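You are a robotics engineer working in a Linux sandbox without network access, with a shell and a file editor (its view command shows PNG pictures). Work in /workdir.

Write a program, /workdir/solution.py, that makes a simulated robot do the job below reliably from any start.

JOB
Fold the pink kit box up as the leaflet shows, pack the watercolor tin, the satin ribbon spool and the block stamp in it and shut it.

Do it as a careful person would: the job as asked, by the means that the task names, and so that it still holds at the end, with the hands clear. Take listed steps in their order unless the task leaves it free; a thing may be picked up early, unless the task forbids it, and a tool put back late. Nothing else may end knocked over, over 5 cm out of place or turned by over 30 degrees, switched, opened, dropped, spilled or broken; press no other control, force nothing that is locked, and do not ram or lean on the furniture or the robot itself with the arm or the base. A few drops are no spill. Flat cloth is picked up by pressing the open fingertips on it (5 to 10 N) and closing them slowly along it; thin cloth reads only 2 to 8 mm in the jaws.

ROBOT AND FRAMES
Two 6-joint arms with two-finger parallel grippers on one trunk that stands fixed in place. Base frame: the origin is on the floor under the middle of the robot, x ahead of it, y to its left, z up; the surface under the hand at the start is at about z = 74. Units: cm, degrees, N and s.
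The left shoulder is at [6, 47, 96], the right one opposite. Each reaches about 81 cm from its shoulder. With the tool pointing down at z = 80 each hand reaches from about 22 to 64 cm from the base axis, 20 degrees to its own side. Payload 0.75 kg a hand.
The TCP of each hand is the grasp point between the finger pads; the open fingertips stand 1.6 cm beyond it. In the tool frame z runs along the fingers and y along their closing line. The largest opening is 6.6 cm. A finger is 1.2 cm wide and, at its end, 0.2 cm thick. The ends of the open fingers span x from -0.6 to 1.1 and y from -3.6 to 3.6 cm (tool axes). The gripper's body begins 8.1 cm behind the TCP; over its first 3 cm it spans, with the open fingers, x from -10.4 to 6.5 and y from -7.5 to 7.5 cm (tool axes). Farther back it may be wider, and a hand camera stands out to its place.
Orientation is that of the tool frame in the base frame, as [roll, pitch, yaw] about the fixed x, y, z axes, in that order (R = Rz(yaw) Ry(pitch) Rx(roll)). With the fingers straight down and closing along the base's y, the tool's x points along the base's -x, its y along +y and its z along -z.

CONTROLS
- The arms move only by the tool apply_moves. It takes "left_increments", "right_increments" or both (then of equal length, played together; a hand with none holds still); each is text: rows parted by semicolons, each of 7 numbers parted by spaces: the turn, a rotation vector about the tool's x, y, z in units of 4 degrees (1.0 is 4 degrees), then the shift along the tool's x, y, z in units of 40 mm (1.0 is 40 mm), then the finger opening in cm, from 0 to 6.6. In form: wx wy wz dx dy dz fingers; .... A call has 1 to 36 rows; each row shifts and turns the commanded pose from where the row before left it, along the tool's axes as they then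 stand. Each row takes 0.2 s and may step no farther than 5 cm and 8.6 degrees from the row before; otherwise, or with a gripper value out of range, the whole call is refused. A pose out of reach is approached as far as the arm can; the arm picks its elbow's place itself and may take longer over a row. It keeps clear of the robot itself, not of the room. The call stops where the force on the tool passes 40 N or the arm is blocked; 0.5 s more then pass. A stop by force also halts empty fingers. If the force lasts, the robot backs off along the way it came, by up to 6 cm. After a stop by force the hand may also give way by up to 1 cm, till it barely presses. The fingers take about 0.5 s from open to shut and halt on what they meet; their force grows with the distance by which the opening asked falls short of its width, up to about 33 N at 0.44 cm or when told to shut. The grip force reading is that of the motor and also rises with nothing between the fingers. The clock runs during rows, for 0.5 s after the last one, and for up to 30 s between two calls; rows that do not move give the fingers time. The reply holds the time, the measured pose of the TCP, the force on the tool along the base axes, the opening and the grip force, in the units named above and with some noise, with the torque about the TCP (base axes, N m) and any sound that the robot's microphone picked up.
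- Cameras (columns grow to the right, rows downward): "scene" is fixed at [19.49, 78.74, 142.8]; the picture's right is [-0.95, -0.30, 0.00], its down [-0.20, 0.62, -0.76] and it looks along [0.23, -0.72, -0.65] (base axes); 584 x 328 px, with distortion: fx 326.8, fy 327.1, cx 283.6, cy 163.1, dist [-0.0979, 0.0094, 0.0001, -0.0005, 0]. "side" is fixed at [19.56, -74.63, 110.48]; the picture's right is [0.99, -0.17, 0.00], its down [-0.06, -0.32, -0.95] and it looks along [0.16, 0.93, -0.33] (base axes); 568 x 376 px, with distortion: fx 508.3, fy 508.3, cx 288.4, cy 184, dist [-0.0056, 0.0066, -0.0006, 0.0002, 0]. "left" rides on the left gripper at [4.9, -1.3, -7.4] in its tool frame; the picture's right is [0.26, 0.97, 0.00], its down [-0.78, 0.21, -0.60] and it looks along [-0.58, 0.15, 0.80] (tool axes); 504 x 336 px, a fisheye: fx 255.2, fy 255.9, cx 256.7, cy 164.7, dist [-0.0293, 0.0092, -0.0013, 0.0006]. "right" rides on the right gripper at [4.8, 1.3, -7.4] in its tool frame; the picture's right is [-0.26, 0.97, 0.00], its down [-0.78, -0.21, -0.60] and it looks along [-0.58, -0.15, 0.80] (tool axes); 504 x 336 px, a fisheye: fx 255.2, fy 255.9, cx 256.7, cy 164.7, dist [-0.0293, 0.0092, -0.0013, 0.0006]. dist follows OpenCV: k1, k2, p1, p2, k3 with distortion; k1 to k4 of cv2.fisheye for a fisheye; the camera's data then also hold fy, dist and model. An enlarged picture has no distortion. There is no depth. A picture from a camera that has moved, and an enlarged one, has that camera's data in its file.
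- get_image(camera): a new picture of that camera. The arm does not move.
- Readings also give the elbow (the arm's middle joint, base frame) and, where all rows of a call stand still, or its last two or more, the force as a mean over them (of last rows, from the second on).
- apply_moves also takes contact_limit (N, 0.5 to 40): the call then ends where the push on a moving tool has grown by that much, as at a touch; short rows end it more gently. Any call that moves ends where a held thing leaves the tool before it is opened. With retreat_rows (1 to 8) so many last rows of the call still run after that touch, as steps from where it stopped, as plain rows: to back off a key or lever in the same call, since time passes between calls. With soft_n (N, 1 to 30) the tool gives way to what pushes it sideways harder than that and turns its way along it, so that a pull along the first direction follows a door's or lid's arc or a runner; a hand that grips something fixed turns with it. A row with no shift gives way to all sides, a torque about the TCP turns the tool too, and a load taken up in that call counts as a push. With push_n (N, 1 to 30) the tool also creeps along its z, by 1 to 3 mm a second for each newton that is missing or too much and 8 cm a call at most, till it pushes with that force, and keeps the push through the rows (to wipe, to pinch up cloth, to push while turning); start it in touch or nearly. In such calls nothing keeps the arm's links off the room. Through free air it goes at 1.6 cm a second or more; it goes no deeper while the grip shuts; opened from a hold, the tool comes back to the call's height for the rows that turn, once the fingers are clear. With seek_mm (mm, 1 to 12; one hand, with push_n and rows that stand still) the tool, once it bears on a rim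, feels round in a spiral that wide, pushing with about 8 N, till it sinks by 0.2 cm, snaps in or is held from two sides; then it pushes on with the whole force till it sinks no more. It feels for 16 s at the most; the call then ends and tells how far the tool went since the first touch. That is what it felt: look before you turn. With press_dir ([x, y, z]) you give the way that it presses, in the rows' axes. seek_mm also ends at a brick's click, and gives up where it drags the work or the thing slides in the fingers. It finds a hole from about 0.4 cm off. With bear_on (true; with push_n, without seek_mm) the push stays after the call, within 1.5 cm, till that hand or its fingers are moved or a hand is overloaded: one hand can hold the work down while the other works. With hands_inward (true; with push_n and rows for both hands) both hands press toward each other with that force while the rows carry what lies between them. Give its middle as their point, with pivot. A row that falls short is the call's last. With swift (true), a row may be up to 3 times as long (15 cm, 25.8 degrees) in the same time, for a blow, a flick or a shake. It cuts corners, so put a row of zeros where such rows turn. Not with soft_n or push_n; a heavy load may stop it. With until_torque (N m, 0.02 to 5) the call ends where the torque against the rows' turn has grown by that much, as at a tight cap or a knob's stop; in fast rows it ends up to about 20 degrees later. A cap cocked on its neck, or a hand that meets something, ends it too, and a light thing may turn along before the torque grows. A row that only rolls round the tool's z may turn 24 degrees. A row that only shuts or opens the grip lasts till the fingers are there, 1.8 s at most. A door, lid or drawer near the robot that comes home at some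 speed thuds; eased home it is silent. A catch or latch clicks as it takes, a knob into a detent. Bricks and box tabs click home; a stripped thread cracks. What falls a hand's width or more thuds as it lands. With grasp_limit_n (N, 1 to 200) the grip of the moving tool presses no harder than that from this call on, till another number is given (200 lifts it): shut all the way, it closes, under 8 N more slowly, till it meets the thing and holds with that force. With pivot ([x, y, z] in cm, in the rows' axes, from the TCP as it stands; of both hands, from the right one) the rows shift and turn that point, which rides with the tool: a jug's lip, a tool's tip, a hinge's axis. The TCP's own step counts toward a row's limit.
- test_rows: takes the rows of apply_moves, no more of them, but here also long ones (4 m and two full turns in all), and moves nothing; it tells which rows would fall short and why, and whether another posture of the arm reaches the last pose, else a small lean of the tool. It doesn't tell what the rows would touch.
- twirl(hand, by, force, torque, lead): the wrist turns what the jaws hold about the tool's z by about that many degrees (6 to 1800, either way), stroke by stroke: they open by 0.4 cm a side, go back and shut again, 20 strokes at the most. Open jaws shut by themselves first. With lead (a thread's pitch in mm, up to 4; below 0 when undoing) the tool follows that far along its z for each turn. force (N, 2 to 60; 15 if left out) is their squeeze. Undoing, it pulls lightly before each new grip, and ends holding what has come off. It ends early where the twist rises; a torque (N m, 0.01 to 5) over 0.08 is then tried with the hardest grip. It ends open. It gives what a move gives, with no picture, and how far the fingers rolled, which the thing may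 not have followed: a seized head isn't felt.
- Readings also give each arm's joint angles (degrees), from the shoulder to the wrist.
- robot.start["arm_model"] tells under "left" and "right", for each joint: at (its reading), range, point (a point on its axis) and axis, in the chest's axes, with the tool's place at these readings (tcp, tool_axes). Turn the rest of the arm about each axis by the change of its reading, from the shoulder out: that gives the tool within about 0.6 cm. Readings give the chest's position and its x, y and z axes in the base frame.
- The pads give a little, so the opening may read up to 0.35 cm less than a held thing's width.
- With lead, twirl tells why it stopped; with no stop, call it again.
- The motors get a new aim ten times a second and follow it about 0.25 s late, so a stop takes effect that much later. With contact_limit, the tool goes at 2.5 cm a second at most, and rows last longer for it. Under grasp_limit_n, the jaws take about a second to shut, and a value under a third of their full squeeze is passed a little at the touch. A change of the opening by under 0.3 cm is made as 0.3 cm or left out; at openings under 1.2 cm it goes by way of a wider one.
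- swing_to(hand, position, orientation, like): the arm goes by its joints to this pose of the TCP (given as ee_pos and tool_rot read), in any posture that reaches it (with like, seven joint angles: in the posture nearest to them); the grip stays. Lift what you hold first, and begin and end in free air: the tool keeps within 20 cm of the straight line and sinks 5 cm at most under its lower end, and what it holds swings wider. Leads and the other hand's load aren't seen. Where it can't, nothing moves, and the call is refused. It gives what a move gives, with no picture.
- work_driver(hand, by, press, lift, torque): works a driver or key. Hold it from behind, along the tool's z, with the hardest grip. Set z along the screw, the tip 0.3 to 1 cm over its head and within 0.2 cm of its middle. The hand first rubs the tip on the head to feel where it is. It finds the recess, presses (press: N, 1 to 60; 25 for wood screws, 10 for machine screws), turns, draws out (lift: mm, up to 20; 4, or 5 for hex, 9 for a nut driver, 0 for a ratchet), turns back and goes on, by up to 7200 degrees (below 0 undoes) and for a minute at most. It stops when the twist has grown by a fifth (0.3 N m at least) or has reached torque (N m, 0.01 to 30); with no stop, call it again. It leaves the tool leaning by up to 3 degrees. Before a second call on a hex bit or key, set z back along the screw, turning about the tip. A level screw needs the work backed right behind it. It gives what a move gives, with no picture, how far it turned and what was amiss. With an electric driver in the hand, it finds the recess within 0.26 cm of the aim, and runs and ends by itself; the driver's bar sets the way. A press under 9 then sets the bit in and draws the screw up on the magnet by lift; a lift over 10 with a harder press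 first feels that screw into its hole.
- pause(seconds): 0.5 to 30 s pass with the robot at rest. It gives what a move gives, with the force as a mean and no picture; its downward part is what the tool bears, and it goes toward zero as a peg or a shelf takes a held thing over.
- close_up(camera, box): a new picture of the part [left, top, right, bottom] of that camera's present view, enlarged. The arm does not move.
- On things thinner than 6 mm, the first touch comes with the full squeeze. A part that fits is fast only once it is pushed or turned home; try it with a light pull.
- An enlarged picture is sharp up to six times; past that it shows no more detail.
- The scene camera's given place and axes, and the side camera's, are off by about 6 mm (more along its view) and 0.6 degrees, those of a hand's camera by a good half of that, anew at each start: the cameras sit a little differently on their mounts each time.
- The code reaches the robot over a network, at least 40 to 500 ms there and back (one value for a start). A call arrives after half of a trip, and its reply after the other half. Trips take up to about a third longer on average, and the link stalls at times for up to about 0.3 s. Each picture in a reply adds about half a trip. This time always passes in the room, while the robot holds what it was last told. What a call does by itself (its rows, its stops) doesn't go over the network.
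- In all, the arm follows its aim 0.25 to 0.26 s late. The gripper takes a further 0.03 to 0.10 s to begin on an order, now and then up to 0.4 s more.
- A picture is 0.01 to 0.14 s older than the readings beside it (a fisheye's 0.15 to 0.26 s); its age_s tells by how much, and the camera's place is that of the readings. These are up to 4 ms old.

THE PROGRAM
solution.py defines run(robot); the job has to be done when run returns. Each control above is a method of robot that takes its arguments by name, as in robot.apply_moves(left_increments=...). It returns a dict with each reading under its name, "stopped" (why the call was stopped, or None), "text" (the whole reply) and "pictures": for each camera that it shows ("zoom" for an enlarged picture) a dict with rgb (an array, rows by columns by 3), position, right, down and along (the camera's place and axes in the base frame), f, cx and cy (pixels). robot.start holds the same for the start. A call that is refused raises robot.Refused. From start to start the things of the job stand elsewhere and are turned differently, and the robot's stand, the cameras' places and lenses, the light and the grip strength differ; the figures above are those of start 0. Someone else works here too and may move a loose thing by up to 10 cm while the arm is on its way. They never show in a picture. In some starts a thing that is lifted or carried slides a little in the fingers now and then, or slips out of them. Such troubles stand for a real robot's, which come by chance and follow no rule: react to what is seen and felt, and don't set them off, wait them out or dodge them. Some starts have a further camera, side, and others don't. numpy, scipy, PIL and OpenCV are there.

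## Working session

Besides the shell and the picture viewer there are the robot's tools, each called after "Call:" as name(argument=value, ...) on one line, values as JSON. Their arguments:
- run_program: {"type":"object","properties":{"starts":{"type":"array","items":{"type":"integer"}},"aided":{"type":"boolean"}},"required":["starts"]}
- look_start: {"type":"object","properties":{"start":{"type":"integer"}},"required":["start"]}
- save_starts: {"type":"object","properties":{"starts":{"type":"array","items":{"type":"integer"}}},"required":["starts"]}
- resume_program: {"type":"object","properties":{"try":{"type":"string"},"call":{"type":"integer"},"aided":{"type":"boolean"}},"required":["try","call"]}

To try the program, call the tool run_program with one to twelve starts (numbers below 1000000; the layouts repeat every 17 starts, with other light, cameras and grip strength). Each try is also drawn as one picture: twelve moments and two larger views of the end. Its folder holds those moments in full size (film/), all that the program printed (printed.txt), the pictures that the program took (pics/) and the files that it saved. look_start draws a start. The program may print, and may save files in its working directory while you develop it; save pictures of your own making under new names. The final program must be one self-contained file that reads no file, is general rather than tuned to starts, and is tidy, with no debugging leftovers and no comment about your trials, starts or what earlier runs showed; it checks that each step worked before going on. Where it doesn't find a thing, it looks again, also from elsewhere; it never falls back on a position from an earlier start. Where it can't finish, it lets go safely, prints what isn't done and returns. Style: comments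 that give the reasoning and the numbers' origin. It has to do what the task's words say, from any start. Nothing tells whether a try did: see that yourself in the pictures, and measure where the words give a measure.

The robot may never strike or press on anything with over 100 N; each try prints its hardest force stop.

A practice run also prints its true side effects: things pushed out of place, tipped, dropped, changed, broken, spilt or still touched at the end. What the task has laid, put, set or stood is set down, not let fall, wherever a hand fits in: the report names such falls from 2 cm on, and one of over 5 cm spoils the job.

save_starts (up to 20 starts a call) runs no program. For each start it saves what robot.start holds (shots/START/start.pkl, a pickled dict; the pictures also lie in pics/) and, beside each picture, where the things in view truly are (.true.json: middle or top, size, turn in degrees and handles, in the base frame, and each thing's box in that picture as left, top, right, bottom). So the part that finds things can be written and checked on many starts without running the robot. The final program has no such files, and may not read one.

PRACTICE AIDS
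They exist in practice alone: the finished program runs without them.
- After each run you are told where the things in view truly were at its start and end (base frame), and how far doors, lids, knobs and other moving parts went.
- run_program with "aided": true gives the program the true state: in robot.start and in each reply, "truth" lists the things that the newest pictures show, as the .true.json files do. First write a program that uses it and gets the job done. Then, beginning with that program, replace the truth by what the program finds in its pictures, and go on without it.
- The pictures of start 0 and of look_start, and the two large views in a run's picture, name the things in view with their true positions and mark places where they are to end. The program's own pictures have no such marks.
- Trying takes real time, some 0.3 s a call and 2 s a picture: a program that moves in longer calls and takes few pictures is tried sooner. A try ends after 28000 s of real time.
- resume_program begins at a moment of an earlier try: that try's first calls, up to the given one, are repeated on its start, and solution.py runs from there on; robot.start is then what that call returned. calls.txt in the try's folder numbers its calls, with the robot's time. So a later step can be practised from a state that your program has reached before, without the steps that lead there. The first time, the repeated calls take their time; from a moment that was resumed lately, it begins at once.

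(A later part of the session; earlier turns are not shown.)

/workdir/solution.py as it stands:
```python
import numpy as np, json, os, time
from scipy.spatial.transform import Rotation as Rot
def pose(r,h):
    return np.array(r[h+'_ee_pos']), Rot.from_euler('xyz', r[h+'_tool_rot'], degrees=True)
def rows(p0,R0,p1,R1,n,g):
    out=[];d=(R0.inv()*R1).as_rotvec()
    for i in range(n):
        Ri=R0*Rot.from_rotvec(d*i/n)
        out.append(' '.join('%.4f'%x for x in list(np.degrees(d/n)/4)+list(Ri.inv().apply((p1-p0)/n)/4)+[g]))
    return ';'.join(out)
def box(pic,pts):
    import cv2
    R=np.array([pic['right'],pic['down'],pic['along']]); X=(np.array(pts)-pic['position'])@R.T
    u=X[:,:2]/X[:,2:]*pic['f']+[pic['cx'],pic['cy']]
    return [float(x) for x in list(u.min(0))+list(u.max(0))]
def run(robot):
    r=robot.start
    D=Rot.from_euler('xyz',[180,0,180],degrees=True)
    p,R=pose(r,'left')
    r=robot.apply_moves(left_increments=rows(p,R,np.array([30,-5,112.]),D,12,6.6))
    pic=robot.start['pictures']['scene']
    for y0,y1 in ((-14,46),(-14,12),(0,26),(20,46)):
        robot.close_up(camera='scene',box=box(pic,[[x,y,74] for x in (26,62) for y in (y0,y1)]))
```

```bash
cd /workdir; mkdir -p src; cat > src/a_base.py <<'EOF'
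import numpy as np
import cv2
from scipy.spatial.transform import Rotation
from scipy.optimize import least_squares
from scipy.ndimage import map_coordinates


# ---------------------------------------------------------------- geometry (cm, degrees)

def vec(*x):
    return np.array(x, float)


def unit(v):
    v = np.asarray(v, float)
    return v / max(np.linalg.norm(v), 1e-12)


def rot(axis, deg):
    return cv2.Rodrigues(unit(axis) * np.radians(deg))[0]


def rotvec(R):
    return np.degrees(Rotation.from_matrix(R).as_rotvec())


def from_rotvec(w):
    return cv2.Rodrigues(np.radians(np.asarray(w, float)))[0]


def frame(R=None, p=(0, 0, 0)):
    T = np.eye(4)
    if R is not None:
        T[:3, :3] = R
    T[:3, 3] = p
    return T


def inv(T):
    return frame(T[:3, :3].T, -T[:3, :3].T @ T[:3, 3])


def apply(T, pts):
    return np.asarray(pts, float) @ T[:3, :3].T + T[:3, 3]


def turn_about(point, axis, deg):
    R = rot(axis, deg)
    return frame(R, np.asarray(point, float) - R @ point)


def twist(x):
    """Frame from a shift (x[:3]) and a rotation vector (x[3:6])."""
    return frame(from_rotvec(x[3:6]), x[:3])


def untwist(T):
    return np.r_[T[:3, 3], rotvec(T[:3, :3])]


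def blend(A, B, s):
    w = rotvec(A[:3, :3].T @ B[:3, :3])
    return frame(A[:3, :3] @ from_rotvec(w * s), A[:3, 3] + s * (B[:3, 3] - A[:3, 3]))


def gap_between(A, B):
    """Distance and angle between two poses."""
    return np.linalg.norm(A[:3, 3] - B[:3, 3]), np.linalg.norm(rotvec(A[:3, :3].T @ B[:3, :3]))


def shifted(T, d):
    return frame(T[:3, :3], T[:3, 3] + d)


def flat_pose(x, y, z, yaw):
    return frame(rot(Z, yaw), (x, y, z))


def yaw_of(T):
    return np.degrees(np.arctan2(T[1, 0], T[0, 0]))


def wrap(deg, period=360.0):
    return (deg + period / 2) % period - period / 2


X, Y, Z = np.eye(3)


# ---------------------------------------------------------------- cameras

class Picture:
    """A picture with its lens; pose takes camera axes (right, down, along) to the base frame."""

    def __init__(self, data):
        self.rgb = np.asarray(data["rgb"])
        self.h, self.w = self.rgb.shape[:2]
        u, _, vt = np.linalg.svd(np.array([data["right"], data["down"], data["along"]], float).T)
        self.pose = frame(u @ vt, data["position"])
        self.f = vec(data["f"], data.get("fy", data["f"]))
        self.c = vec(data["cx"], data["cy"])
        self.fisheye = data.get("model") == "fisheye"
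        self.dist = np.array(data["dist"], float) if data.get("dist") is not None else None

    def project(self, pts, pose=None):
        """Pixels of points; those behind the lens or past its valid field land far outside."""
        P = apply(inv(self.pose if pose is None else pose), pts)
        rho = np.maximum(np.hypot(P[..., 0], P[..., 1]), 1e-9)
        theta = np.arctan2(rho, P[..., 2])
        if self.fisheye:
            k, t2 = self.dist, theta ** 2
            xy = P[..., :2] * (theta * (1 + t2 * (k[0] + t2 * (k[1] + t2 * (k[2] + t2 * k[3])))) / rho)[..., None]
        else:
            xy = P[..., :2] / np.maximum(P[..., 2:], 1e-3)
            if self.dist is not None:
                xy = self._distort(np.clip(xy, -1.6, 1.6))
        return np.where((theta < 1.4)[..., None], xy * self.f + self.c, -1e4)

    def _distort(self, xy):
        k1, k2, p1, p2, k3 = self.dist
        x, y = xy[..., 0], xy[..., 1]
        r2 = x * x + y * y
        g = 1 + r2 * (k1 + r2 * (k2 + r2 * k3))
        return np.stack([x * g + 2 * p1 * x * y + p2 * (r2 + 2 * x * x),
                         y * g + p1 * (r2 + 2 * y * y) + 2 * p2 * x * y], -1)

    def rays(self, px, pose=None):
        xy = (np.asarray(px, float) - self.c) / self.f
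        if self.fisheye:
            rho = np.maximum(np.hypot(xy[..., 0], xy[..., 1]), 1e-9)
            k, theta = self.dist, rho.copy()
            for _ in range(8):
                t2 = theta ** 2
                theta = rho / (1 + t2 * (k[0] + t2 * (k[1] + t2 * (k[2] + t2 * k[3]))))
            d = np.concatenate([xy * (np.sin(theta) / rho)[..., None], np.cos(theta)[..., None]], -1)
        else:
            und = xy.copy()
            if self.dist is not None:
                for _ in range(12):
                    und += xy - self._distort(und)
            d = np.concatenate([und, np.ones_like(und[..., :1])], -1)
            d /= np.linalg.norm(d, axis=-1, keepdims=True)
        return d @ (self.pose if pose is None else pose)[:3, :3].T

    def on_plane(self, px, z):
        d, o = self.rays(px), self.pose[:3, 3]
        return o + d * ((z - o[2]) / np.minimum(d[..., 2], -1e-3))[..., None]

    def inside(self, px, margin=2):
        return ((px[..., 0] >= margin) & (px[..., 0] <= self.w - 1 - margin) &
                (px[..., 1] >= margin) & (px[..., 1] <= self.h - 1 - margin))

    def plan(self, T, lo, hi, step):
        """The picture laid on the xy plane of frame T (rows: y, columns: x), and where it is valid."""
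        gx, gy = np.meshgrid(np.arange(lo[0], hi[0], step), np.arange(lo[1], hi[1], step))
        px = self.project(apply(T, np.stack([gx, gy, 0 * gx], -1))).astype(np.float32)
        return cv2.remap(self.rgb, px[..., 0], px[..., 1], cv2.INTER_LINEAR), self.inside(px, 1)


# ---------------------------------------------------------------- arm kinematics

class Chain:
    """The six working joints of an arm (the model's third joint is fixed), in the base frame."""
    USED = [0, 1, 3, 4, 5, 6]

    def __init__(self, start, side):
        m = start["arm_model"][side]
        chest = frame(np.array(start["chest axes"], float).T, start["chest position"])
        self.q0 = np.array(m["at"], float)[self.USED]
        self.lo, self.hi = np.array(m["range"], float)[self.USED].T
        self.points = apply(chest, np.array(m["point"], float)[self.USED])
        self.axes = np.array([unit(chest[:3, :3] @ m["axis"][i]) for i in self.USED])
        u, _, vt = np.linalg.svd(np.array(m["tool_axes"], float).T)
        self.tool0 = chest @ frame(u @ vt, m["tcp"])

    def links(self, q):
        """Tool pose, and each joint's point and axis."""
        T, points, axes = np.eye(4), [], []
        for p, a, d in zip(self.points, self.axes, np.asarray(q) - self.q0):
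            points.append(apply(T, p))
            axes.append(T[:3, :3] @ a)
            T = T @ turn_about(p, a, d)
        return T @ self.tool0, np.array(points), np.array(axes)

    def fk(self, q):
        return self.links(q)[0]

    def jacobian(self, q):
        """Tool pose and its change (cm, degrees; base axes) for a degree of each joint."""
        T, points, axes = self.links(q)
        return T, np.vstack([np.radians(np.cross(axes, T[:3, 3] - points)).T, axes.T])

    def ik(self, goal, q, steps=30):
        """Joints nearest to q that reach goal, and the remaining miss (cm; a degree counts 0.2)."""
        q = np.array(q, float)
        weight = vec(1, 1, 1, 0.2, 0.2, 0.2)
        for _ in range(steps):
            T, J = self.jacobian(q)
            e = weight * np.r_[goal[:3, 3] - T[:3, 3], rotvec(goal[:3, :3] @ T[:3, :3].T)]
            if np.linalg.norm(e) < 2e-3:
                break
            J = J * weight[:, None]
            dq = np.linalg.solve(J.T @ J + 1e-5 * np.eye(6), J.T @ e)
            q = np.clip(q + dq / max(1.0, np.abs(dq).max() / 20), self.lo, self.hi)
        return q, np.linalg.norm(e)
EOF
cat > dev/common.py <<'EOF'
import sys, json, pickle, glob, os
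sys.path.insert(0,'/workdir')
def load_src(upto=None):
    g={}
    for f in sorted(glob.glob('/workdir/src/*.py')):
        exec(compile(open(f).read(),f,'exec'),g)
        if upto and upto in f: break
    return g
import cv2, numpy as np
def load_pic(path,Picture):
    path=path[:-4] if path.endswith('.png') else path
    d=json.load(open(path+'.json')); d['rgb']=cv2.imread(path+'.png')[...,::-1].copy()
    return Picture(d)
def truth_of(s):
    T={}
    for c in ['scene','left','right','side']:
        f=f'/workdir/shots/{s}/pics/000_{c}.true.json'
        if os.path.exists(f):
            for t in json.load(open(f))['things']: T[t['name']]=t
    return T
def start_of(s): return pickle.load(open(f'/workdir/shots/{s}/start.pkl','rb'))
EOF
python3 - <<'EOF'
import re
s=open('/workdir/solution.py').read()
s=s.replace("return [float(x) for x in list(u.min(0))+list(u.max(0))]","u=np.clip(u,0,[583,327]); return [float(x) for x in list(u.min(0))+list(u.max(0))]")
s=s.replace("np.array([30,-5,112.])","np.array([14,18,115.])")
open('/workdir/solution.py','w').write(s)
EOF
```

```text
(no output)
```

Call:
run_program(starts=[8])

```text
start 8: the program ran to its end; ended at 6 s after 5 calls; force stops 0; side effects: none; picture: runs/005_start8/film.png
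truly, at the start (base frame, cm): pink kit box middle [44.2, 10.5, 74.1], turned -7.0 degrees; watercolor tin middle [56.1, -33.9, 74.8], turned -48.0 degrees; pink kit box inside top [44.2, 10.7, 74.3], turned -7.0 degrees; satin ribbon spool middle [58.5, -19.9, 74.8], turned -115.0 degrees; block stamp middle [41.5, -21.3, 74.8], turned 42.0 degrees; pink kit box left front ear middle [31.1, 1.9, 74.1], turned to -0.0 degrees (shut 90.0, open 0.0); pink kit box inner wall middle [41.9, -7.1, 74.1], turned to -0.0 degrees (shut 90.0, open 0.0); pink kit box left side middle [32.4, 12.0, 74.1], turned to -0.0 degrees (shut 90.0, open 0.0); pink kit box wall top middle [42.3, -3.7, 74.1], turned to -0.0 degrees (shut 90.0, open 0.0); pink kit box front wall middle [42.8, -0.2, 74.1], turned to -0.0 degrees (shut 90.0, open 0.0); pink kit box left back ear middle [33.8, 22.2, 74.1], turned to 0.0 degrees (shut 90.0, open 0.0); pink kit box right front ear middle [54.5, -1.2, 74.1], turned to -0.0 degrees (shut 90.0, open 0.0); pink kit box back wall middle [45.5, 21.3, 74.1], turned to -0.0 degrees (shut 90.0, open 0.0); pink kit box right side middle [55.9, 9.0, 74.1], turned to -0.0 degrees (shut 90.0, open 0.0); pink kit box left lid wing middle [36.4, 33.2, 74.1], turned to 0.0 degrees (shut 90.0, open 0.0); pink kit box right back ear middle [57.2, 19.2, 74.1], turned to 0.0 degrees (shut 90.0, open 0.0)
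truly, at the end (base frame, cm): pink kit box middle [44.2, 10.5, 74.1], turned -7.0 degrees; watercolor tin middle [56.1, -33.9, 74.8], turned -48.0 degrees; pink kit box inside top [44.2, 10.7, 74.3], turned -7.0 degrees; satin ribbon spool middle [58.5, -19.9, 74.8], turned -115.0 degrees; block stamp middle [41.5, -21.3, 74.8], turned 42.0 degrees; pink kit box inner wall middle [41.9, -7.1, 74.1], turned to -0.0 degrees (shut 90.0, open 0.0); pink kit box wall top middle [42.3, -3.7, 74.1], turned to -0.0 degrees (shut 90.0, open 0.0); pink kit box front wall middle [42.8, -0.2, 74.1], turned to -0.0 degrees (shut 90.0, open 0.0); pink kit box left front ear middle [31.1, 1.9, 74.1], turned to -0.0 degrees (shut 90.0, open 0.0); pink kit box right front ear middle [54.5, -1.2, 74.1], turned to -0.0 degrees (shut 90.0, open 0.0); pink kit box left side middle [32.4, 12.0, 74.1], turned to -0.0 degrees (shut 90.0, open 0.0); pink kit box left back ear middle [33.8, 22.2, 74.1], turned to 0.0 degrees (shut 90.0, open 0.0)
truly, parts that move: pink kit box left front ear turns from 90 (shut) to 0 (open) degrees: -0 at the start, -0 to -0 on the way, -0 at the end; pink kit box inner wall turns from 90 (shut) to 0 (open) degrees: -0 at the start, -0 to -0 on the way, -0 at the end; pink kit box left side turns from 90 (shut) to 0 (open) degrees: -0 at the start, -0 to -0 on the way, -0 at the end; pink kit box wall top turns from 90 (shut) to 0 (open) degrees: -0 at the start, -0 to -0 on the way, -0 at the end; pink kit box front wall turns from 90 (shut) to 0 (open) degrees: -0 at the start, -0 to -0 on the way, -0 at the end; pink kit box left back ear turns from 90 (shut) to 0 (open) degrees: 0 at the start, 0 to 0 on the way, 0 at the end; pink kit box right front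 ear turns from 90 (shut) to 0 (open) degrees: -0 at the start, -0 to -0 on the way, -0 at the end; pink kit box back wall turns from 90 (shut) to 0 (open) degrees: -0 at the start, -0 to -0 on the way, -0 at the end
```

```bash
cd /workdir; cat > dev/rect0.py <<'EOF'
from common import *
globals().update(load_src())
fs=sorted(glob.glob('/workdir/runs/005_start8/pics/*zoom.png'))
B=flat_pose(44.2,10.5,74.3,-7)
S=30
acc=0;w=0
for f in fs[1:]:
    p=load_pic(f,Picture); print(p.f)
    im,ok=p.plan(B,(-17,-23),(17,36),1/S)
    acc=acc+im.astype(float)*ok[...,None]; w=w+ok[...,None]
im=(acc/np.maximum(w,1))
im=np.clip((im-40)*1.7,0,255).astype(np.uint8)
im=np.ascontiguousarray(im.transpose(1,0,2)[...,::-1])
cv2.imwrite('/workdir/pics/rect.png',im)
EOF
cd dev; python3 rect0.py
```

```text
[1036.2 1036.2]
[904.6 904.6]
[740.6 740.6]
```

View /workdir/pics/rect.png

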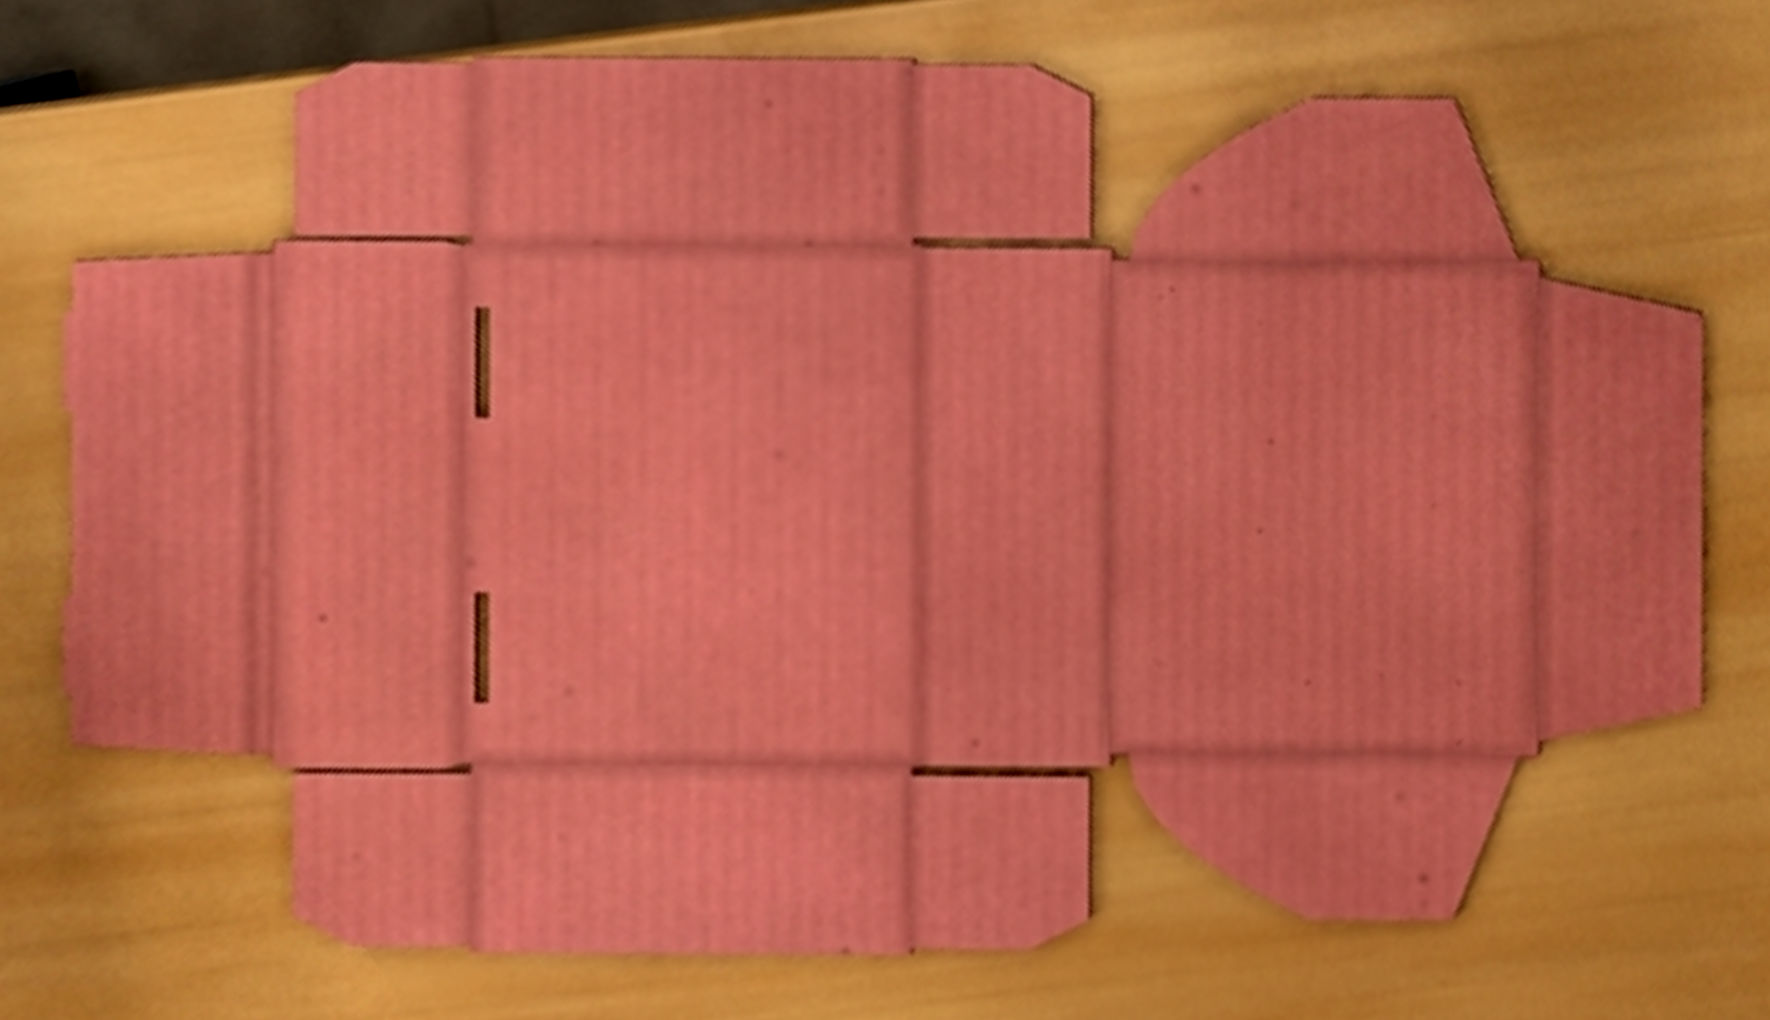

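```bash
cd /workdir; cat > src/b_model.py <<'EOF'


# ---------------------------------------------------------------- the kit box
# Box frame: origin in the middle of the floor panel, in the board's middle plane; x (u) across
# the blank, y (v) toward the lid, z up. Sizes are those of the die-cut, measured on the flat blank.

HALF = 0.14                    # half the board's thickness
SIDE_U, WALL_V, EAR_V, HEIGHT = 8.65, 7.65, 7.33, 6.3
LID_U, LID_LEN, ROLL = 8.22, 14.3, 0.67


class Panel:
    """Outline in the flat blank, starting with the two ends of the hinge; cut lists the free edges."""

    def __init__(self, parent, hinge, axis, outline, creases=()):
        self.parent, self.hinge, self.axis = parent, vec(*hinge, 0), np.asarray(axis, float)
        self.outline = np.array(outline, float)
        self.cut = [i for i in range(1, len(outline)) if i not in creases]


def make_panels():
    def mirrored(half):
        return [(-half[0][0], half[0][1])] + half + [(-u, v) for u, v in half[:0:-1]]

    top = WALL_V + HEIGHT
    p = {"floor": Panel(None, (0, 0), Z, mirrored([(SIDE_U, -WALL_V), (SIDE_U, WALL_V)]), (1, 2, 3))}
    for s, n in ((-1, "L"), (1, "R")):
        p["side" + n] = Panel("floor", (s * SIDE_U, 0), -s * Y, [
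            (s * SIDE_U, -EAR_V), (s * SIDE_U, EAR_V), (s * 14.88, EAR_V), (s * 14.88, -EAR_V)], (1, 3))
        for e, m in ((-1, "front"), (1, "back")):
            p[m + "ear" + n] = Panel("side" + n, (s * 11.8, e * EAR_V), e * X, [(s * u, e * v) for u, v in [
                (8.92, EAR_V), (14.72, EAR_V), (14.72, 11.3), (13.72, 13.22), (8.92, 13.22)]])
    p["front"] = Panel("floor", (0, -WALL_V), -X, mirrored([(8.72, -WALL_V), (8.72, -top)]), (2,))
    p["rim"] = Panel("front", (0, -top), -X, mirrored([(8.35, -top), (8.35, -top - ROLL)]), (2,))
    p["inner"] = Panel("rim", (0, -top - ROLL), -X, mirrored([
        (8.35, -top - ROLL), (8.1, -20.6), (6.5, -20.6), (6.3, -20.87), (3.2, -20.87), (3.0, -20.6)]))
    p["back"] = Panel("floor", (0, WALL_V), X, mirrored([(8.62, WALL_V), (8.62, top)]), (2,))
    p["lid"] = Panel("back", (0, top), X, mirrored([(LID_U, top), (LID_U, top + LID_LEN)]), (1, 2, 3))
    for s, n in ((-1, "L"), (1, "R")):
        p["wing" + n] = Panel("lid", (s * LID_U, 21), -s * Y, [(s * u, v) for u, v in [
            (LID_U, 14.63), (LID_U, 27.55), (13.65, 25.5), (13.65, 20.7), (12.6, 18.8), (11.4, 17.0),
            (10.25, 15.6), (9.1, 14.8)]])
    p["flap"] = Panel("lid", (0, top + LID_LEN), X, mirrored([(7.7, top + LID_LEN), (6.57, 33.7)]))
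    return p


PANELS = make_panels()
HINGES = [n for n in PANELS if n != "floor"]


def panel_frames(angles):
    """For each panel the frame that takes flat-blank points to the box frame."""
    frames = {"floor": np.eye(4)}
    for n in HINGES:
        p = PANELS[n]
        frames[n] = frames[p.parent] @ turn_about(p.hinge, p.axis, angles[n])
    return frames


def in_polygon(poly, pts):
    x, y = pts[:, 0, None], pts[:, 1, None]
    a, b = poly, np.roll(poly, -1, 0)
    crossing = (a[:, 1] > y) != (b[:, 1] > y)
    at = a[:, 0] + (y - a[:, 1]) * (b[:, 0] - a[:, 0]) / np.where(b[:, 1] == a[:, 1], 1e-9, b[:, 1] - a[:, 1])
    return (crossing & (x < at)).sum(1) % 2 == 1


def first_panel(frames, origin, dirs):
    """Distance along each ray (box frame) to the first panel, and that panel's index (-1: none)."""
    best, which = np.full(len(dirs), np.inf), np.full(len(dirs), -1)
    for i, (n, p) in enumerate(PANELS.items()):
        back = inv(frames[n])
        o, d = apply(back, origin), dirs @ back[:3, :3].T
        t = (np.sign(o[2]) * HALF - o[2]) / np.where(np.abs(d[:, 2]) < 1e-6, 1e-6, d[:, 2])
        hit = (t > 0) & (t < best) & in_polygon(p.outline, o[:2] + d[:, :2] * t[:, None])
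        best[hit], which[hit] = t[hit], i
    return best, which


def edge_samples(spacing=0.5):
    """Points along all edges: panel index, flat position, outward normal, and whether it is a cut."""
    out = []
    for i, p in enumerate(PANELS.values()):
        poly = p.outline
        turn = np.sign(np.sum(poly[:, 0] * np.roll(poly[:, 1], -1) - poly[:, 1] * np.roll(poly[:, 0], -1)))
        for k in range(len(poly)):
            a, b = poly[k], poly[(k + 1) % len(poly)]
            count = int(np.linalg.norm(b - a) / spacing)
            t = unit(b - a)
            out += [(i, *(a + (b - a) * (j + 0.5) / count), turn * t[1], -turn * t[0], k in p.cut)
                    for j in range(count)]
    a = np.array(out, float)
    zero = np.zeros((len(a), 1))
    return a[:, 0].astype(int), np.hstack([a[:, 1:3], zero]), np.hstack([a[:, 3:5], zero]), a[:, 5] > 0


EDGE_PANEL, EDGE_POINT, EDGE_NORMAL, EDGE_CUT = edge_samples()


def place(frames, panel, pts):
    """Flat-blank points of the given panels in the box frame."""
    T = np.array([frames[n] for n in PANELS])[panel]
    return np.einsum("nij,nj->ni", T[:, :3, :3], pts) + T[:, :3, 3]


def pinkness(rgb):
    """Magenta against green: about 0 for wood, grey and black, and linear in a blur's mix."""
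    c = rgb.astype(np.float32)
    return (c[..., 0] + c[..., 2]) / 2 - c[..., 1]
EOF
cat > dev/fit0.py <<'EOF'
from common import *
globals().update(load_src('b_model'))
def match(pic,pose,B,ang,reach):
    M=cv2.GaussianBlur(pinkness(pic.rgb),(0,0),0.7); L=pic.rgb.astype(np.float32).mean(2)
    fr=panel_frames(ang); eye=apply(inv(B),pose[:3,3])
    face=np.array([np.sign(apply(inv(fr[n]),eye)[2]) for n in PANELS])
    P=EDGE_POINT+np.outer(face[EDGE_PANEL]*HALF,Z)
    T=np.cross(EDGE_NORMAL,Z)
    pr=lambda Q: pic.project(apply(B,place(fr,EDGE_PANEL,Q)),pose)
    px=pr(P); t=pr(P+0.05*T)-px; o=pr(P+0.05*EDGE_NORMAL)-px
    n=np.stack([t[:,1],-t[:,0]],1); n/=np.maximum(np.linalg.norm(n,axis=1,keepdims=True),1e-9); n*=np.sign((n*o).sum(1))[:,None]
    ok=EDGE_CUT&pic.inside(px,3)
    ins=lambda d: first_panel(fr,eye,pic.rays(px+n*d,inv(B)@pose))[1]
    ok&=(ins(-2)==EDGE_PANEL)&(ins(2)<0)&(ins(reach+2)<0)
    s=np.arange(-reach-3,reach+3.01,0.5)
    q=px[:,None]+n[:,None]*s[:,None]
    prof=map_coordinates(M,[q[...,1],q[...,0]],order=1,mode='nearest'); lum=map_coordinates(L,[q[...,1],q[...,0]],order=1,mode='nearest')
    g=prof[:,:-4]-prof[:,4:]; g=g[:,:]; ss=s[2:-2]
    k=np.clip(g[:,4:-4].argmax(1)+4,4,len(ss)-5); I=np.arange(len(k))
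    a,b,c=g[I,k-1],g[I,k],g[I,k+1]
    d=ss[k]+0.5*np.clip(0.5*(a-c)/np.minimum(a-2*b+c,-1e-6),-1,1)
    lvl=np.percentile(M[M>8],70) if (M>8).any() else 30
    ok&=(b>0.25*lvl)&(prof[I,k-2]>0.55*lvl)
    return ok,P,px+n*d[:,None],n
def fit_cam(pic,B,ang,pose=None,reaches=(25,15,8,4,3),prior=(3,3,3,8,8,8)):
    pose0=pic.pose if pose is None else pose; x=np.zeros(6); fr=panel_frames(ang)
    for reach in reaches:
        ok,P,tgt,n=match(pic,pose0@twist(x),B,ang,reach)
        W=apply(B,place(fr,EDGE_PANEL[ok],P[ok]))
        f=lambda x: np.r_[((pic.project(W,pose0@twist(x))-tgt[ok])*n[ok]).sum(1),x/np.array(prior)]
        r=least_squares(f,x,loss='cauchy',f_scale=max(0.5,reach/5)); x=r.x
    e=r.fun[:-6]
    return pose0@twist(x),ok.sum(),np.median(np.abs(e)),np.mean(np.abs(e)<1)
def draw(pic,pose,B,ang,S=2):
    im=cv2.resize(pic.rgb[...,::-1],None,fx=S,fy=S,interpolation=cv2.INTER_CUBIC); fr=panel_frames(ang)
    px=pic.project(apply(B,place(fr,EDGE_PANEL,EDGE_POINT+HALF*Z)),pose)
    for p in px: cv2.circle(im,tuple(int(v) for v in np.round((p+0.5)*S-0.5)),1,(0,255,0),-1)
    return im
FLAT={n:0. for n in HINGES}
if __name__=='__main__':
    ims=[]
    for s in range(17):
        st=start_of(s); b=truth_of(s)['pink kit box']; B=flat_pose(*b['centre'][:2],74.14,b['yaw'])
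        for c in ['left','scene','side']:
            pic=Picture(st['pictures'][c])
            pose,n,med,inl=fit_cam(pic,B,FLAT,reaches=(25,25,15,8,4,3) if c=='left' else (10,8,4,3),prior=(3,3,3,8,8,8) if c=='left' else (.6,.6,1,.6,.6,.6))
            if c=='left':
                T=frame(Rotation.from_euler('xyz',st['left_tool_rot'],degrees=True).as_matrix(),st['left_ee_pos'])
                Tt=pose@inv(pic.pose)@T
                print(s,c,n,'%.2f %.2f'%(med,inl),'dTCP',np.round(Tt[:3,3]-T[:3,3],2),'drot',np.round(rotvec(Tt[:3,:3]@T[:3,:3].T),1),st['left_joint angles'])
                if s<6: ims.append(draw(pic,pose,B,FLAT,1))
    cv2.imwrite('/workdir/pics/m.png',np.vstack([np.hstack(ims[:3]),np.hstack(ims[3:6])]))
EOF
cd dev; time python3 fit0.py
```

```text
0 left 222 0.18 0.98 dTCP [ 0.3   0.25 -0.53] drot [-0.3  0.1  0.1] [60.6, 17.2, 0.0, 64.8, 0.0, 98.9, 60.4]
1 left 198 0.14 0.93 dTCP [ 0.25 -0.47 -0.26] drot [-1.9  0.8 -0.7] [52.8, 21.3, 0.0, 62.8, 0.0, 96.9, 52.6]
2 left 170 0.13 0.98 dTCP [-0.52  0.23 -0.22] drot [-0.   0.4  1.4] [17.1, 9.9, 0.0, 85.9, 0.1, 85.1, 17.0]
3 left 220 0.14 0.99 dTCP [ 0.03 -0.1  -0.62] drot [-0.7 -1.9 -2.1] [51.6, 15.2, 0.0, 70.1, 0.0, 95.7, 51.4]
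4 left 243 0.11 1.00 dTCP [-0.42 -0.86 -0.27] drot [-2.6 -0.8  2. ] [60.5, 15.5, 0.0, 69.7, 0.0, 95.8, 60.2]
5 left 262 0.16 0.97 dTCP [-0.57  0.01 -0.27] drot [-3.4  0.1 -1.3] [60.8, 19.0, 0.0, 61.9, 0.0, 100.0, 60.6]
6 left 255 0.14 0.96 dTCP [-0.61 -0.66 -0.29] drot [-3.1 -1.5 -1. ] [54.6, 28.7, 0.0, 59.8, 0.0, 92.6, 54.2]
7 left 259 0.13 0.97 dTCP [-0.75 -0.3   0.12] drot [-1.5 -1.3 -1.1] [62.8, 30.4, 0.0, 50.2, 0.0, 100.5, 62.5]
8 left 256 0.15 0.98 dTCP [ 0.79  0.43 -0.68] drot [ 3.8 -1.6  0.5] [62.0, 26.8, 0.0, 51.0, 0.1, 103.2, 61.7]
9 left 191 0.13 0.95 dTCP [ 0.41 -0.23 -0.66] drot [-0.1 -0.3 -2. ] [57.4, 49.6, 0.0, 18.9, 0.2, 112.4, 57.1]
10 left 203 0.18 0.94 dTCP [ 0.24  0.1  -0.85] drot [ 1.9 -3.   1.3] [53.5, 23.7, 0.0, 70.2, 0.0, 87.0, 53.2]
11 left 217 0.17 0.95 dTCP [-0.35 -0.25  0.33] drot [-1.  -0.6  2.9] [52.0, 17.1, 0.0, 78.8, 0.1, 85.0, 51.9]
12 left 234 0.15 0.98 dTCP [-0.46 -0.59  0.28] drot [ 1.3 -3.8 -3.7] [62.3, 29.5, 0.0, 45.9, 0.1, 105.7, 62.0]
13 left 201 0.16 1.00 dTCP [-0.48  0.07 -0.39] drot [-0.2 -2.8  2.8] [14.2, -1.0, 0.0, 89.7, 0.0, 92.2, 14.1]
14 left 268 0.13 0.97 dTCP [ 0.33  1.01 -0.94] drot [ 0.4  2.1 -0.2] [60.1, 13.1, 0.0, 70.7, 0.1, 97.1, 59.9]
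15 left 228 0.17 0.96 dTCP [0.12 0.37 0.43] drot [-0.   2.   6.1] [55.4, 33.4, 0.0, 47.9, 0.1, 99.8, 55.0]
16 left 250 0.12 0.98 dTCP [-0.56 -0.17 -0.35] drot [-0.8  1.8 -2.8] [60.1, 12.3, 0.0, 71.5, 0.1, 97.0, 59.9]
real	0m6.349s
user	0m6.246s
sys	0m0.143s
```

View /workdir/pics/m.png

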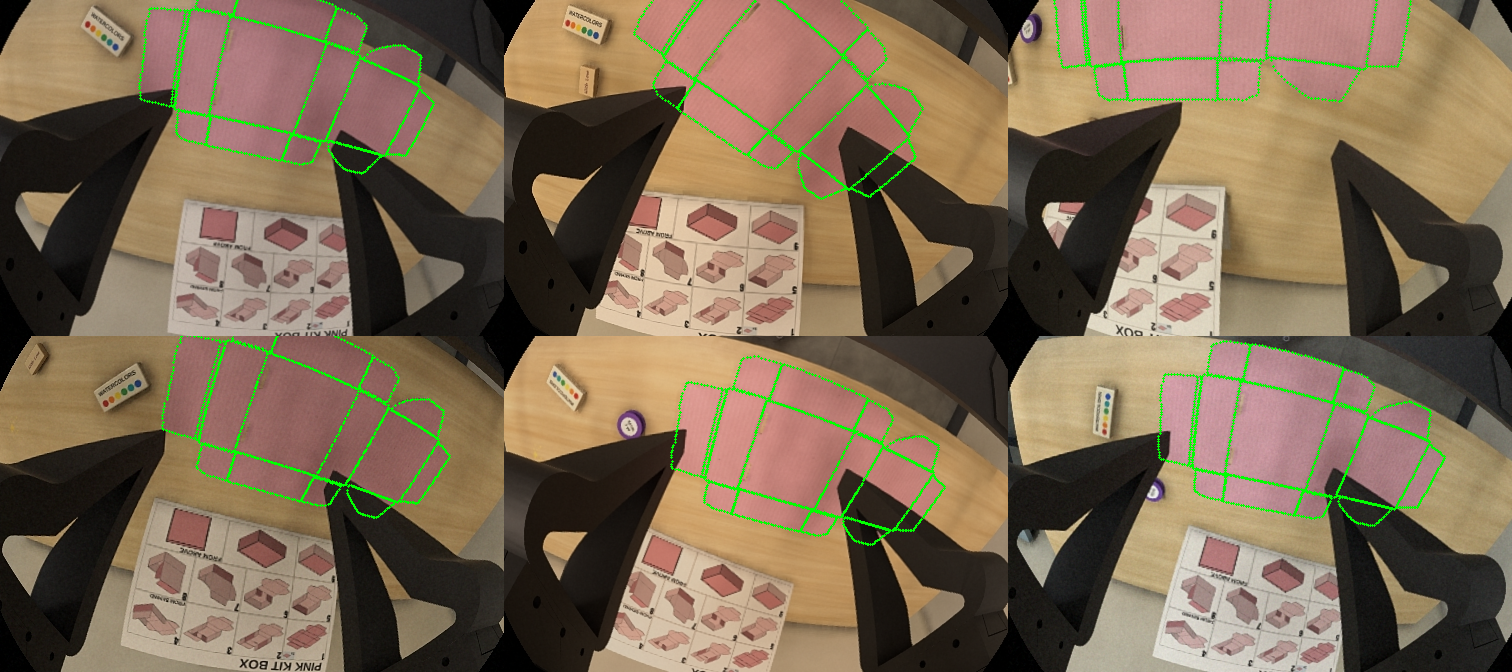

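```bash
cd /workdir; cat > dev/x_cal.py <<'EOF'
import pickle
DOWN=np.diag([-1.,1,-1])
class A:
    def __init__(s,start,side):
        s.side=side; s.chain=Chain(start,side); s.update(start); s.cmd=s.read.copy(); s.gap=6.6; s.qc=s.q.copy()
    def update(s,r):
        s.read=frame(Rotation.from_euler('xyz',r[s.side+'_tool_rot'],degrees=True).as_matrix(),r[s.side+'_ee_pos'])
        s.q=np.array(r[s.side+'_joint angles'])[Chain.USED]; s.force=np.array(r[s.side+'_force'])
def go(robot,a,T,gap=6.6,cm=2.5,deg=7):
    d,w=gap_between(a.cmd,T); n=int(max(d/cm,w/deg))+1
    P=[blend(a.cmd,T,(i+1)/n) for i in range(n)]; q=a.qc; qs=[]
    for p in P:
        q2,e=a.chain.ik(p,q)
        if e>0.05 or np.abs(q2-q).max()>20 or (q2>a.chain.hi-3).any() or (q2<a.chain.lo+3).any(): return None
        q=q2; qs.append(q)
    if n>36: return None
    rows=[]; c=a.cmd
    for p in P:
        x=untwist(inv(c)@p); rows.append(' '.join('%.5f'%v for v in [*x[3:]/4,*x[:3]/4,gap])); c=p
    r=robot.apply_moves(**{a.side+'_increments':';'.join(rows)})
    r['qs']=[a.qc]+qs; a.cmd=T; a.qc=q; a.update(r)
    if r['stopped']: print(r['text']); raise SystemExit
    return r
def run(robot):
    rng=np.random.default_rng(0); log=[]
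    b=[t for t in robot.start['truth'] if t['name']=='pink kit box'][0]; B=flat_pose(*b['centre'][:2],74.14,b['yaw'])
    arms={s:A(robot.start,s) for s in ('left','right')}
    park={'left':frame(DOWN,(28,38,102)),'right':frame(DOWN,(30,-30,102))}
    go(robot,arms['right'],park['right'])
    for side,a in arms.items():
        n=0
        for it in range(3000):
            sg=1 if side=='left' else -1
            yaw=rng.uniform(-130,130); td=rng.uniform(0,360); tilt=rng.uniform(0,50)
            R=rot(vec(np.cos(np.radians(td)),np.sin(np.radians(td)),0),tilt)@rot(Z,yaw)@DOWN
            p=apply(B,(rng.uniform(-10,6),rng.uniform(-5,20) if sg>0 else rng.uniform(-18,0),rng.uniform(9,18)))
            T=frame(R,p)
            body=apply(T,[[x,y,z] for x in (-10.4,6.5) for y in (-7.5,7.5) for z in (-8,-16)])
            if body[:,0].max()>60 or body[:,0].min()<20 or body[:,2].min()<82: continue
            cam=apply(T,(4.9,0,-7.4)); d=R@vec(-0.7,0,0.7)
            if d[2]>-0.45: continue
            hit=apply(inv(B),cam+d*(74-cam[2])/d[2])
            if abs(hit[0])>14 or not -20<hit[1]<30: continue
            if gap_between(a.cmd,T)[1]>110: continue
            r=go(robot,a,T)
            if r is None: continue
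            pic=robot.get_image(camera=side)['pictures'][side]
            log.append(dict(side=side,cmd=T,qs=r['qs'],q=a.q,read=a.read,force=a.force,pic=pic,torque=r[side+'_wrist_torque'])); n+=1
            if n>=30: break
        go(robot,a,shifted(a.cmd,5*Z)); print(go(robot,a,park[side]) is not None)
    pickle.dump((robot.start,B,log),open('log.pkl','wb'))
EOF
cat src/a_base.py dev/x_cal.py > solution.py
```

```text
(no output)
```

Call:
run_program(starts=[8,9], aided=true)

```text
start 8: the program ran to its end; ended at 211 s after 125 calls; force stops 0; side effects: none; picture: runs/006_start8/film.png
truly, at the start (base frame, cm): pink kit box middle [44.2, 10.5, 74.1], turned -7.0 degrees; watercolor tin middle [56.1, -33.9, 74.8], turned -48.0 degrees; pink kit box inside top [44.2, 10.7, 74.3], turned -7.0 degrees; satin ribbon spool middle [58.5, -19.9, 74.8], turned -115.0 degrees; block stamp middle [41.5, -21.3, 74.8], turned 42.0 degrees; pink kit box left front ear middle [31.1, 1.9, 74.1], turned to -0.0 degrees (shut 90.0, open 0.0); pink kit box inner wall middle [41.9, -7.1, 74.1], turned to -0.0 degrees (shut 90.0, open 0.0); pink kit box left side middle [32.4, 12.0, 74.1], turned to -0.0 degrees (shut 90.0, open 0.0); pink kit box wall top middle [42.3, -3.7, 74.1], turned to -0.0 degrees (shut 90.0, open 0.0); pink kit box front wall middle [42.8, -0.2, 74.1], turned to -0.0 degrees (shut 90.0, open 0.0); pink kit box left back ear middle [33.8, 22.2, 74.1], turned to 0.0 degrees (shut 90.0, open 0.0); pink kit box right front ear middle [54.5, -1.2, 74.1], turned to -0.0 degrees (shut 90.0, open 0.0); pink kit box back wall middle [45.5, 21.3, 74.1], turned to -0.0 degrees (shut 90.0, open 0.0); pink kit box right side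 middle [55.9, 9.0, 74.1], turned to -0.0 degrees (shut 90.0, open 0.0); pink kit box left lid wing middle [36.4, 33.2, 74.1], turned to 0.0 degrees (shut 90.0, open 0.0); pink kit box right back ear middle [57.2, 19.2, 74.1], turned to 0.0 degrees (shut 90.0, open 0.0)
truly, at the end (base frame, cm): pink kit box middle [44.2, 10.5, 74.1], turned -7.0 degrees; watercolor tin middle [56.1, -33.9, 74.8], turned -48.0 degrees; pink kit box inside top [44.2, 10.7, 74.3], turned -7.0 degrees; satin ribbon spool middle [58.5, -19.9, 74.8], turned -115.0 degrees; block stamp middle [41.5, -21.3, 74.8], turned 42.0 degrees; pink kit box left lid wing middle [36.4, 33.2, 74.1], turned to 0.0 degrees (shut 90.0, open 0.0); pink kit box left back ear middle [33.8, 22.2, 74.1], turned to 0.0 degrees (shut 90.0, open 0.0); pink kit box lid middle [46.9, 31.5, 74.1], turned to 0.0 degrees (shut 90.0, open 0.0); pink kit box lid flap middle [48.1, 41.2, 74.1], turned to -0.0 degrees (shut 90.0, open 0.0); pink kit box back wall middle [45.5, 21.3, 74.1], turned to -0.0 degrees (shut 90.0, open 0.0); pink kit box inner wall middle [41.9, -7.1, 74.1], turned to -0.0 degrees (shut 90.0, open 0.0); pink kit box left side middle [32.4, 12.0, 74.1], turned to -0.0 degrees (shut 90.0, open 0.0); pink kit box wall top middle [42.3, -3.7, 74.1], turned to -0.0 degrees (shut 90.0, open 0.0); pink kit box right lid wing middle [57.4, 30.5, 74.1], turned to 0.0 degrees (shut 90.0, open 0.0); pink kit box left front ear middle [31.1, 1.9, 74.1], turned to -0.0 degrees (shut 90.0, open 0.0); pink kit box front wall middle [42.8, -0.2, 74.1], turned to -0.0 degrees (shut 90.0, open 0.0)
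truly, parts that move: pink kit box left front ear turns from 90 (shut) to 0 (open) degrees: -0 at the start, -0 to -0 on the way, -0 at the end; pink kit box inner wall turns from 90 (shut) to 0 (open) degrees: -0 at the start, -0 to -0 on the way, -0 at the end; pink kit box left side turns from 90 (shut) to 0 (open) degrees: -0 at the start, -0 to -0 on the way, -0 at the end; pink kit box wall top turns from 90 (shut) to 0 (open) degrees: -0 at the start, -0 to -0 on the way, -0 at the end; pink kit box front wall turns from 90 (shut) to 0 (open) degrees: -0 at the start, -0 to -0 on the way, -0 at the end; pink kit box left back ear turns from 90 (shut) to 0 (open) degrees: 0 at the start, 0 to 0 on the way, 0 at the end; pink kit box right front ear turns from 90 (shut) to 0 (open) degrees: -0 at the start, -0 to -0 on the way, -0 at the end; pink kit box back wall turns from 90 (shut) to 0 (open) degrees: -0 at the start, -0 to -0 on the way, -0 at the end
True
True

start 9: the program ran to its end; ended at 215 s after 124 calls; force stops 0; side effects: none; picture: runs/006_start9/film.png
truly, at the start (base frame, cm): pink kit box middle [38.5, 2.1, 74.1], turned -38.0 degrees; watercolor tin middle [35.9, -26.5, 74.8], turned -33.0 degrees; pink kit box inside top [38.6, 2.2, 74.3], turned -38.0 degrees; satin ribbon spool middle [51.9, -19.0, 74.8], turned -34.0 degrees; block stamp middle [49.0, -33.3, 74.8], turned 159.0 degrees; pink kit box front wall middle [31.7, -6.4, 74.1], turned to -0.0 degrees (shut 90.0, open 0.0); pink kit box left side middle [29.2, 9.4, 74.1], turned to -0.0 degrees (shut 90.0, open 0.0); pink kit box wall top middle [29.6, -9.1, 74.1], turned to -0.0 degrees (shut 90.0, open 0.0); pink kit box left front ear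 middle [22.9, 1.4, 74.1], turned to -0.0 degrees (shut 90.0, open 0.0); pink kit box back wall middle [45.2, 10.6, 74.1], turned to -0.0 degrees (shut 90.0, open 0.0); pink kit box right side middle [47.7, -5.3, 74.1], turned to -0.0 degrees (shut 90.0, open 0.0); pink kit box inner wall middle [27.4, -11.8, 74.1], turned to -0.0 degrees (shut 90.0, open 0.0); pink kit box right front ear middle [41.3, -13.3, 74.1], turned to -0.0 degrees (shut 90.0, open 0.0); pink kit box left back ear middle [35.6, 17.5, 74.1], turned to 0.0 degrees (shut 90.0, open 0.0); pink kit box right back ear middle [54.1, 2.8, 74.1], turned to 0.0 degrees (shut 90.0, open 0.0); pink kit box lid middle [51.6, 18.6, 74.1], turned to -0.0 degrees (shut 90.0, open 0.0)
truly, at the end (base frame, cm): pink kit box middle [38.5, 2.1, 74.1], turned -38.0 degrees; watercolor tin middle [35.9, -26.5, 74.8], turned -33.0 degrees; pink kit box inside top [38.6, 2.2, 74.3], turned -38.0 degrees; satin ribbon spool middle [51.9, -19.0, 74.8], turned -34.0 degrees; block stamp middle [49.0, -33.3, 74.8], turned 159.0 degrees; pink kit box inner wall middle [27.4, -11.8, 74.1], turned to -0.0 degrees (shut 90.0, open 0.0); pink kit box right front ear middle [41.3, -13.3, 74.1], turned to -0.0 degrees (shut 90.0, open 0.0); pink kit box wall top middle [29.6, -9.1, 74.1], turned to -0.0 degrees (shut 90.0, open 0.0); pink kit box left lid wing middle [43.6, 25.5, 74.1], turned to 0.0 degrees (shut 90.0, open 0.0); pink kit box left back ear middle [35.6, 17.5, 74.1], turned to 0.0 degrees (shut 90.0, open 0.0); pink kit box front wall middle [31.7, -6.4, 74.1], turned to -0.0 degrees (shut 90.0, open 0.0); pink kit box left side middle [29.2, 9.4, 74.1], turned to -0.0 degrees (shut 90.0, open 0.0); pink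 kit box right side middle [47.7, -5.3, 74.1], turned to -0.0 degrees (shut 90.0, open 0.0); pink kit box lid middle [51.6, 18.6, 74.1], turned to -0.0 degrees (shut 90.0, open 0.0); pink kit box left front ear middle [22.9, 1.4, 74.1], turned to -0.0 degrees (shut 90.0, open 0.0); pink kit box lid flap middle [57.8, 26.3, 74.1], turned to -0.0 degrees (shut 90.0, open 0.0)
truly, parts that move: pink kit box front wall turns from 90 (shut) to 0 (open) degrees: -0 at the start, -0 to -0 on the way, -0 at the end; pink kit box left side turns from 90 (shut) to 0 (open) degrees: -0 at the start, -0 to -0 on the way, -0 at the end; pink kit box wall top turns from 90 (shut) to 0 (open) degrees: -0 at the start, -0 to -0 on the way, -0 at the end; pink kit box left front ear turns from 90 (shut) to 0 (open) degrees: -0 at the start, -0 to -0 on the way, -0 at the end; pink kit box back wall turns from 90 (shut) to 0 (open) degrees: -0 at the start, -0 to -0 on the way, -0 at the end; pink kit box right side turns from 90 (shut) to 0 (open) degrees: -0 at the start, -0 to -0 on the way, -0 at the end; pink kit box inner wall turns from 90 (shut) to 0 (open) degrees: -0 at the start, -0 to -0 on the way, -0 at the end; pink kit box right front ear turns from 90 (shut) to 0 (open) degrees: -0 at the start, -0 to -0 on the way, -0 at the end
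True
True
```

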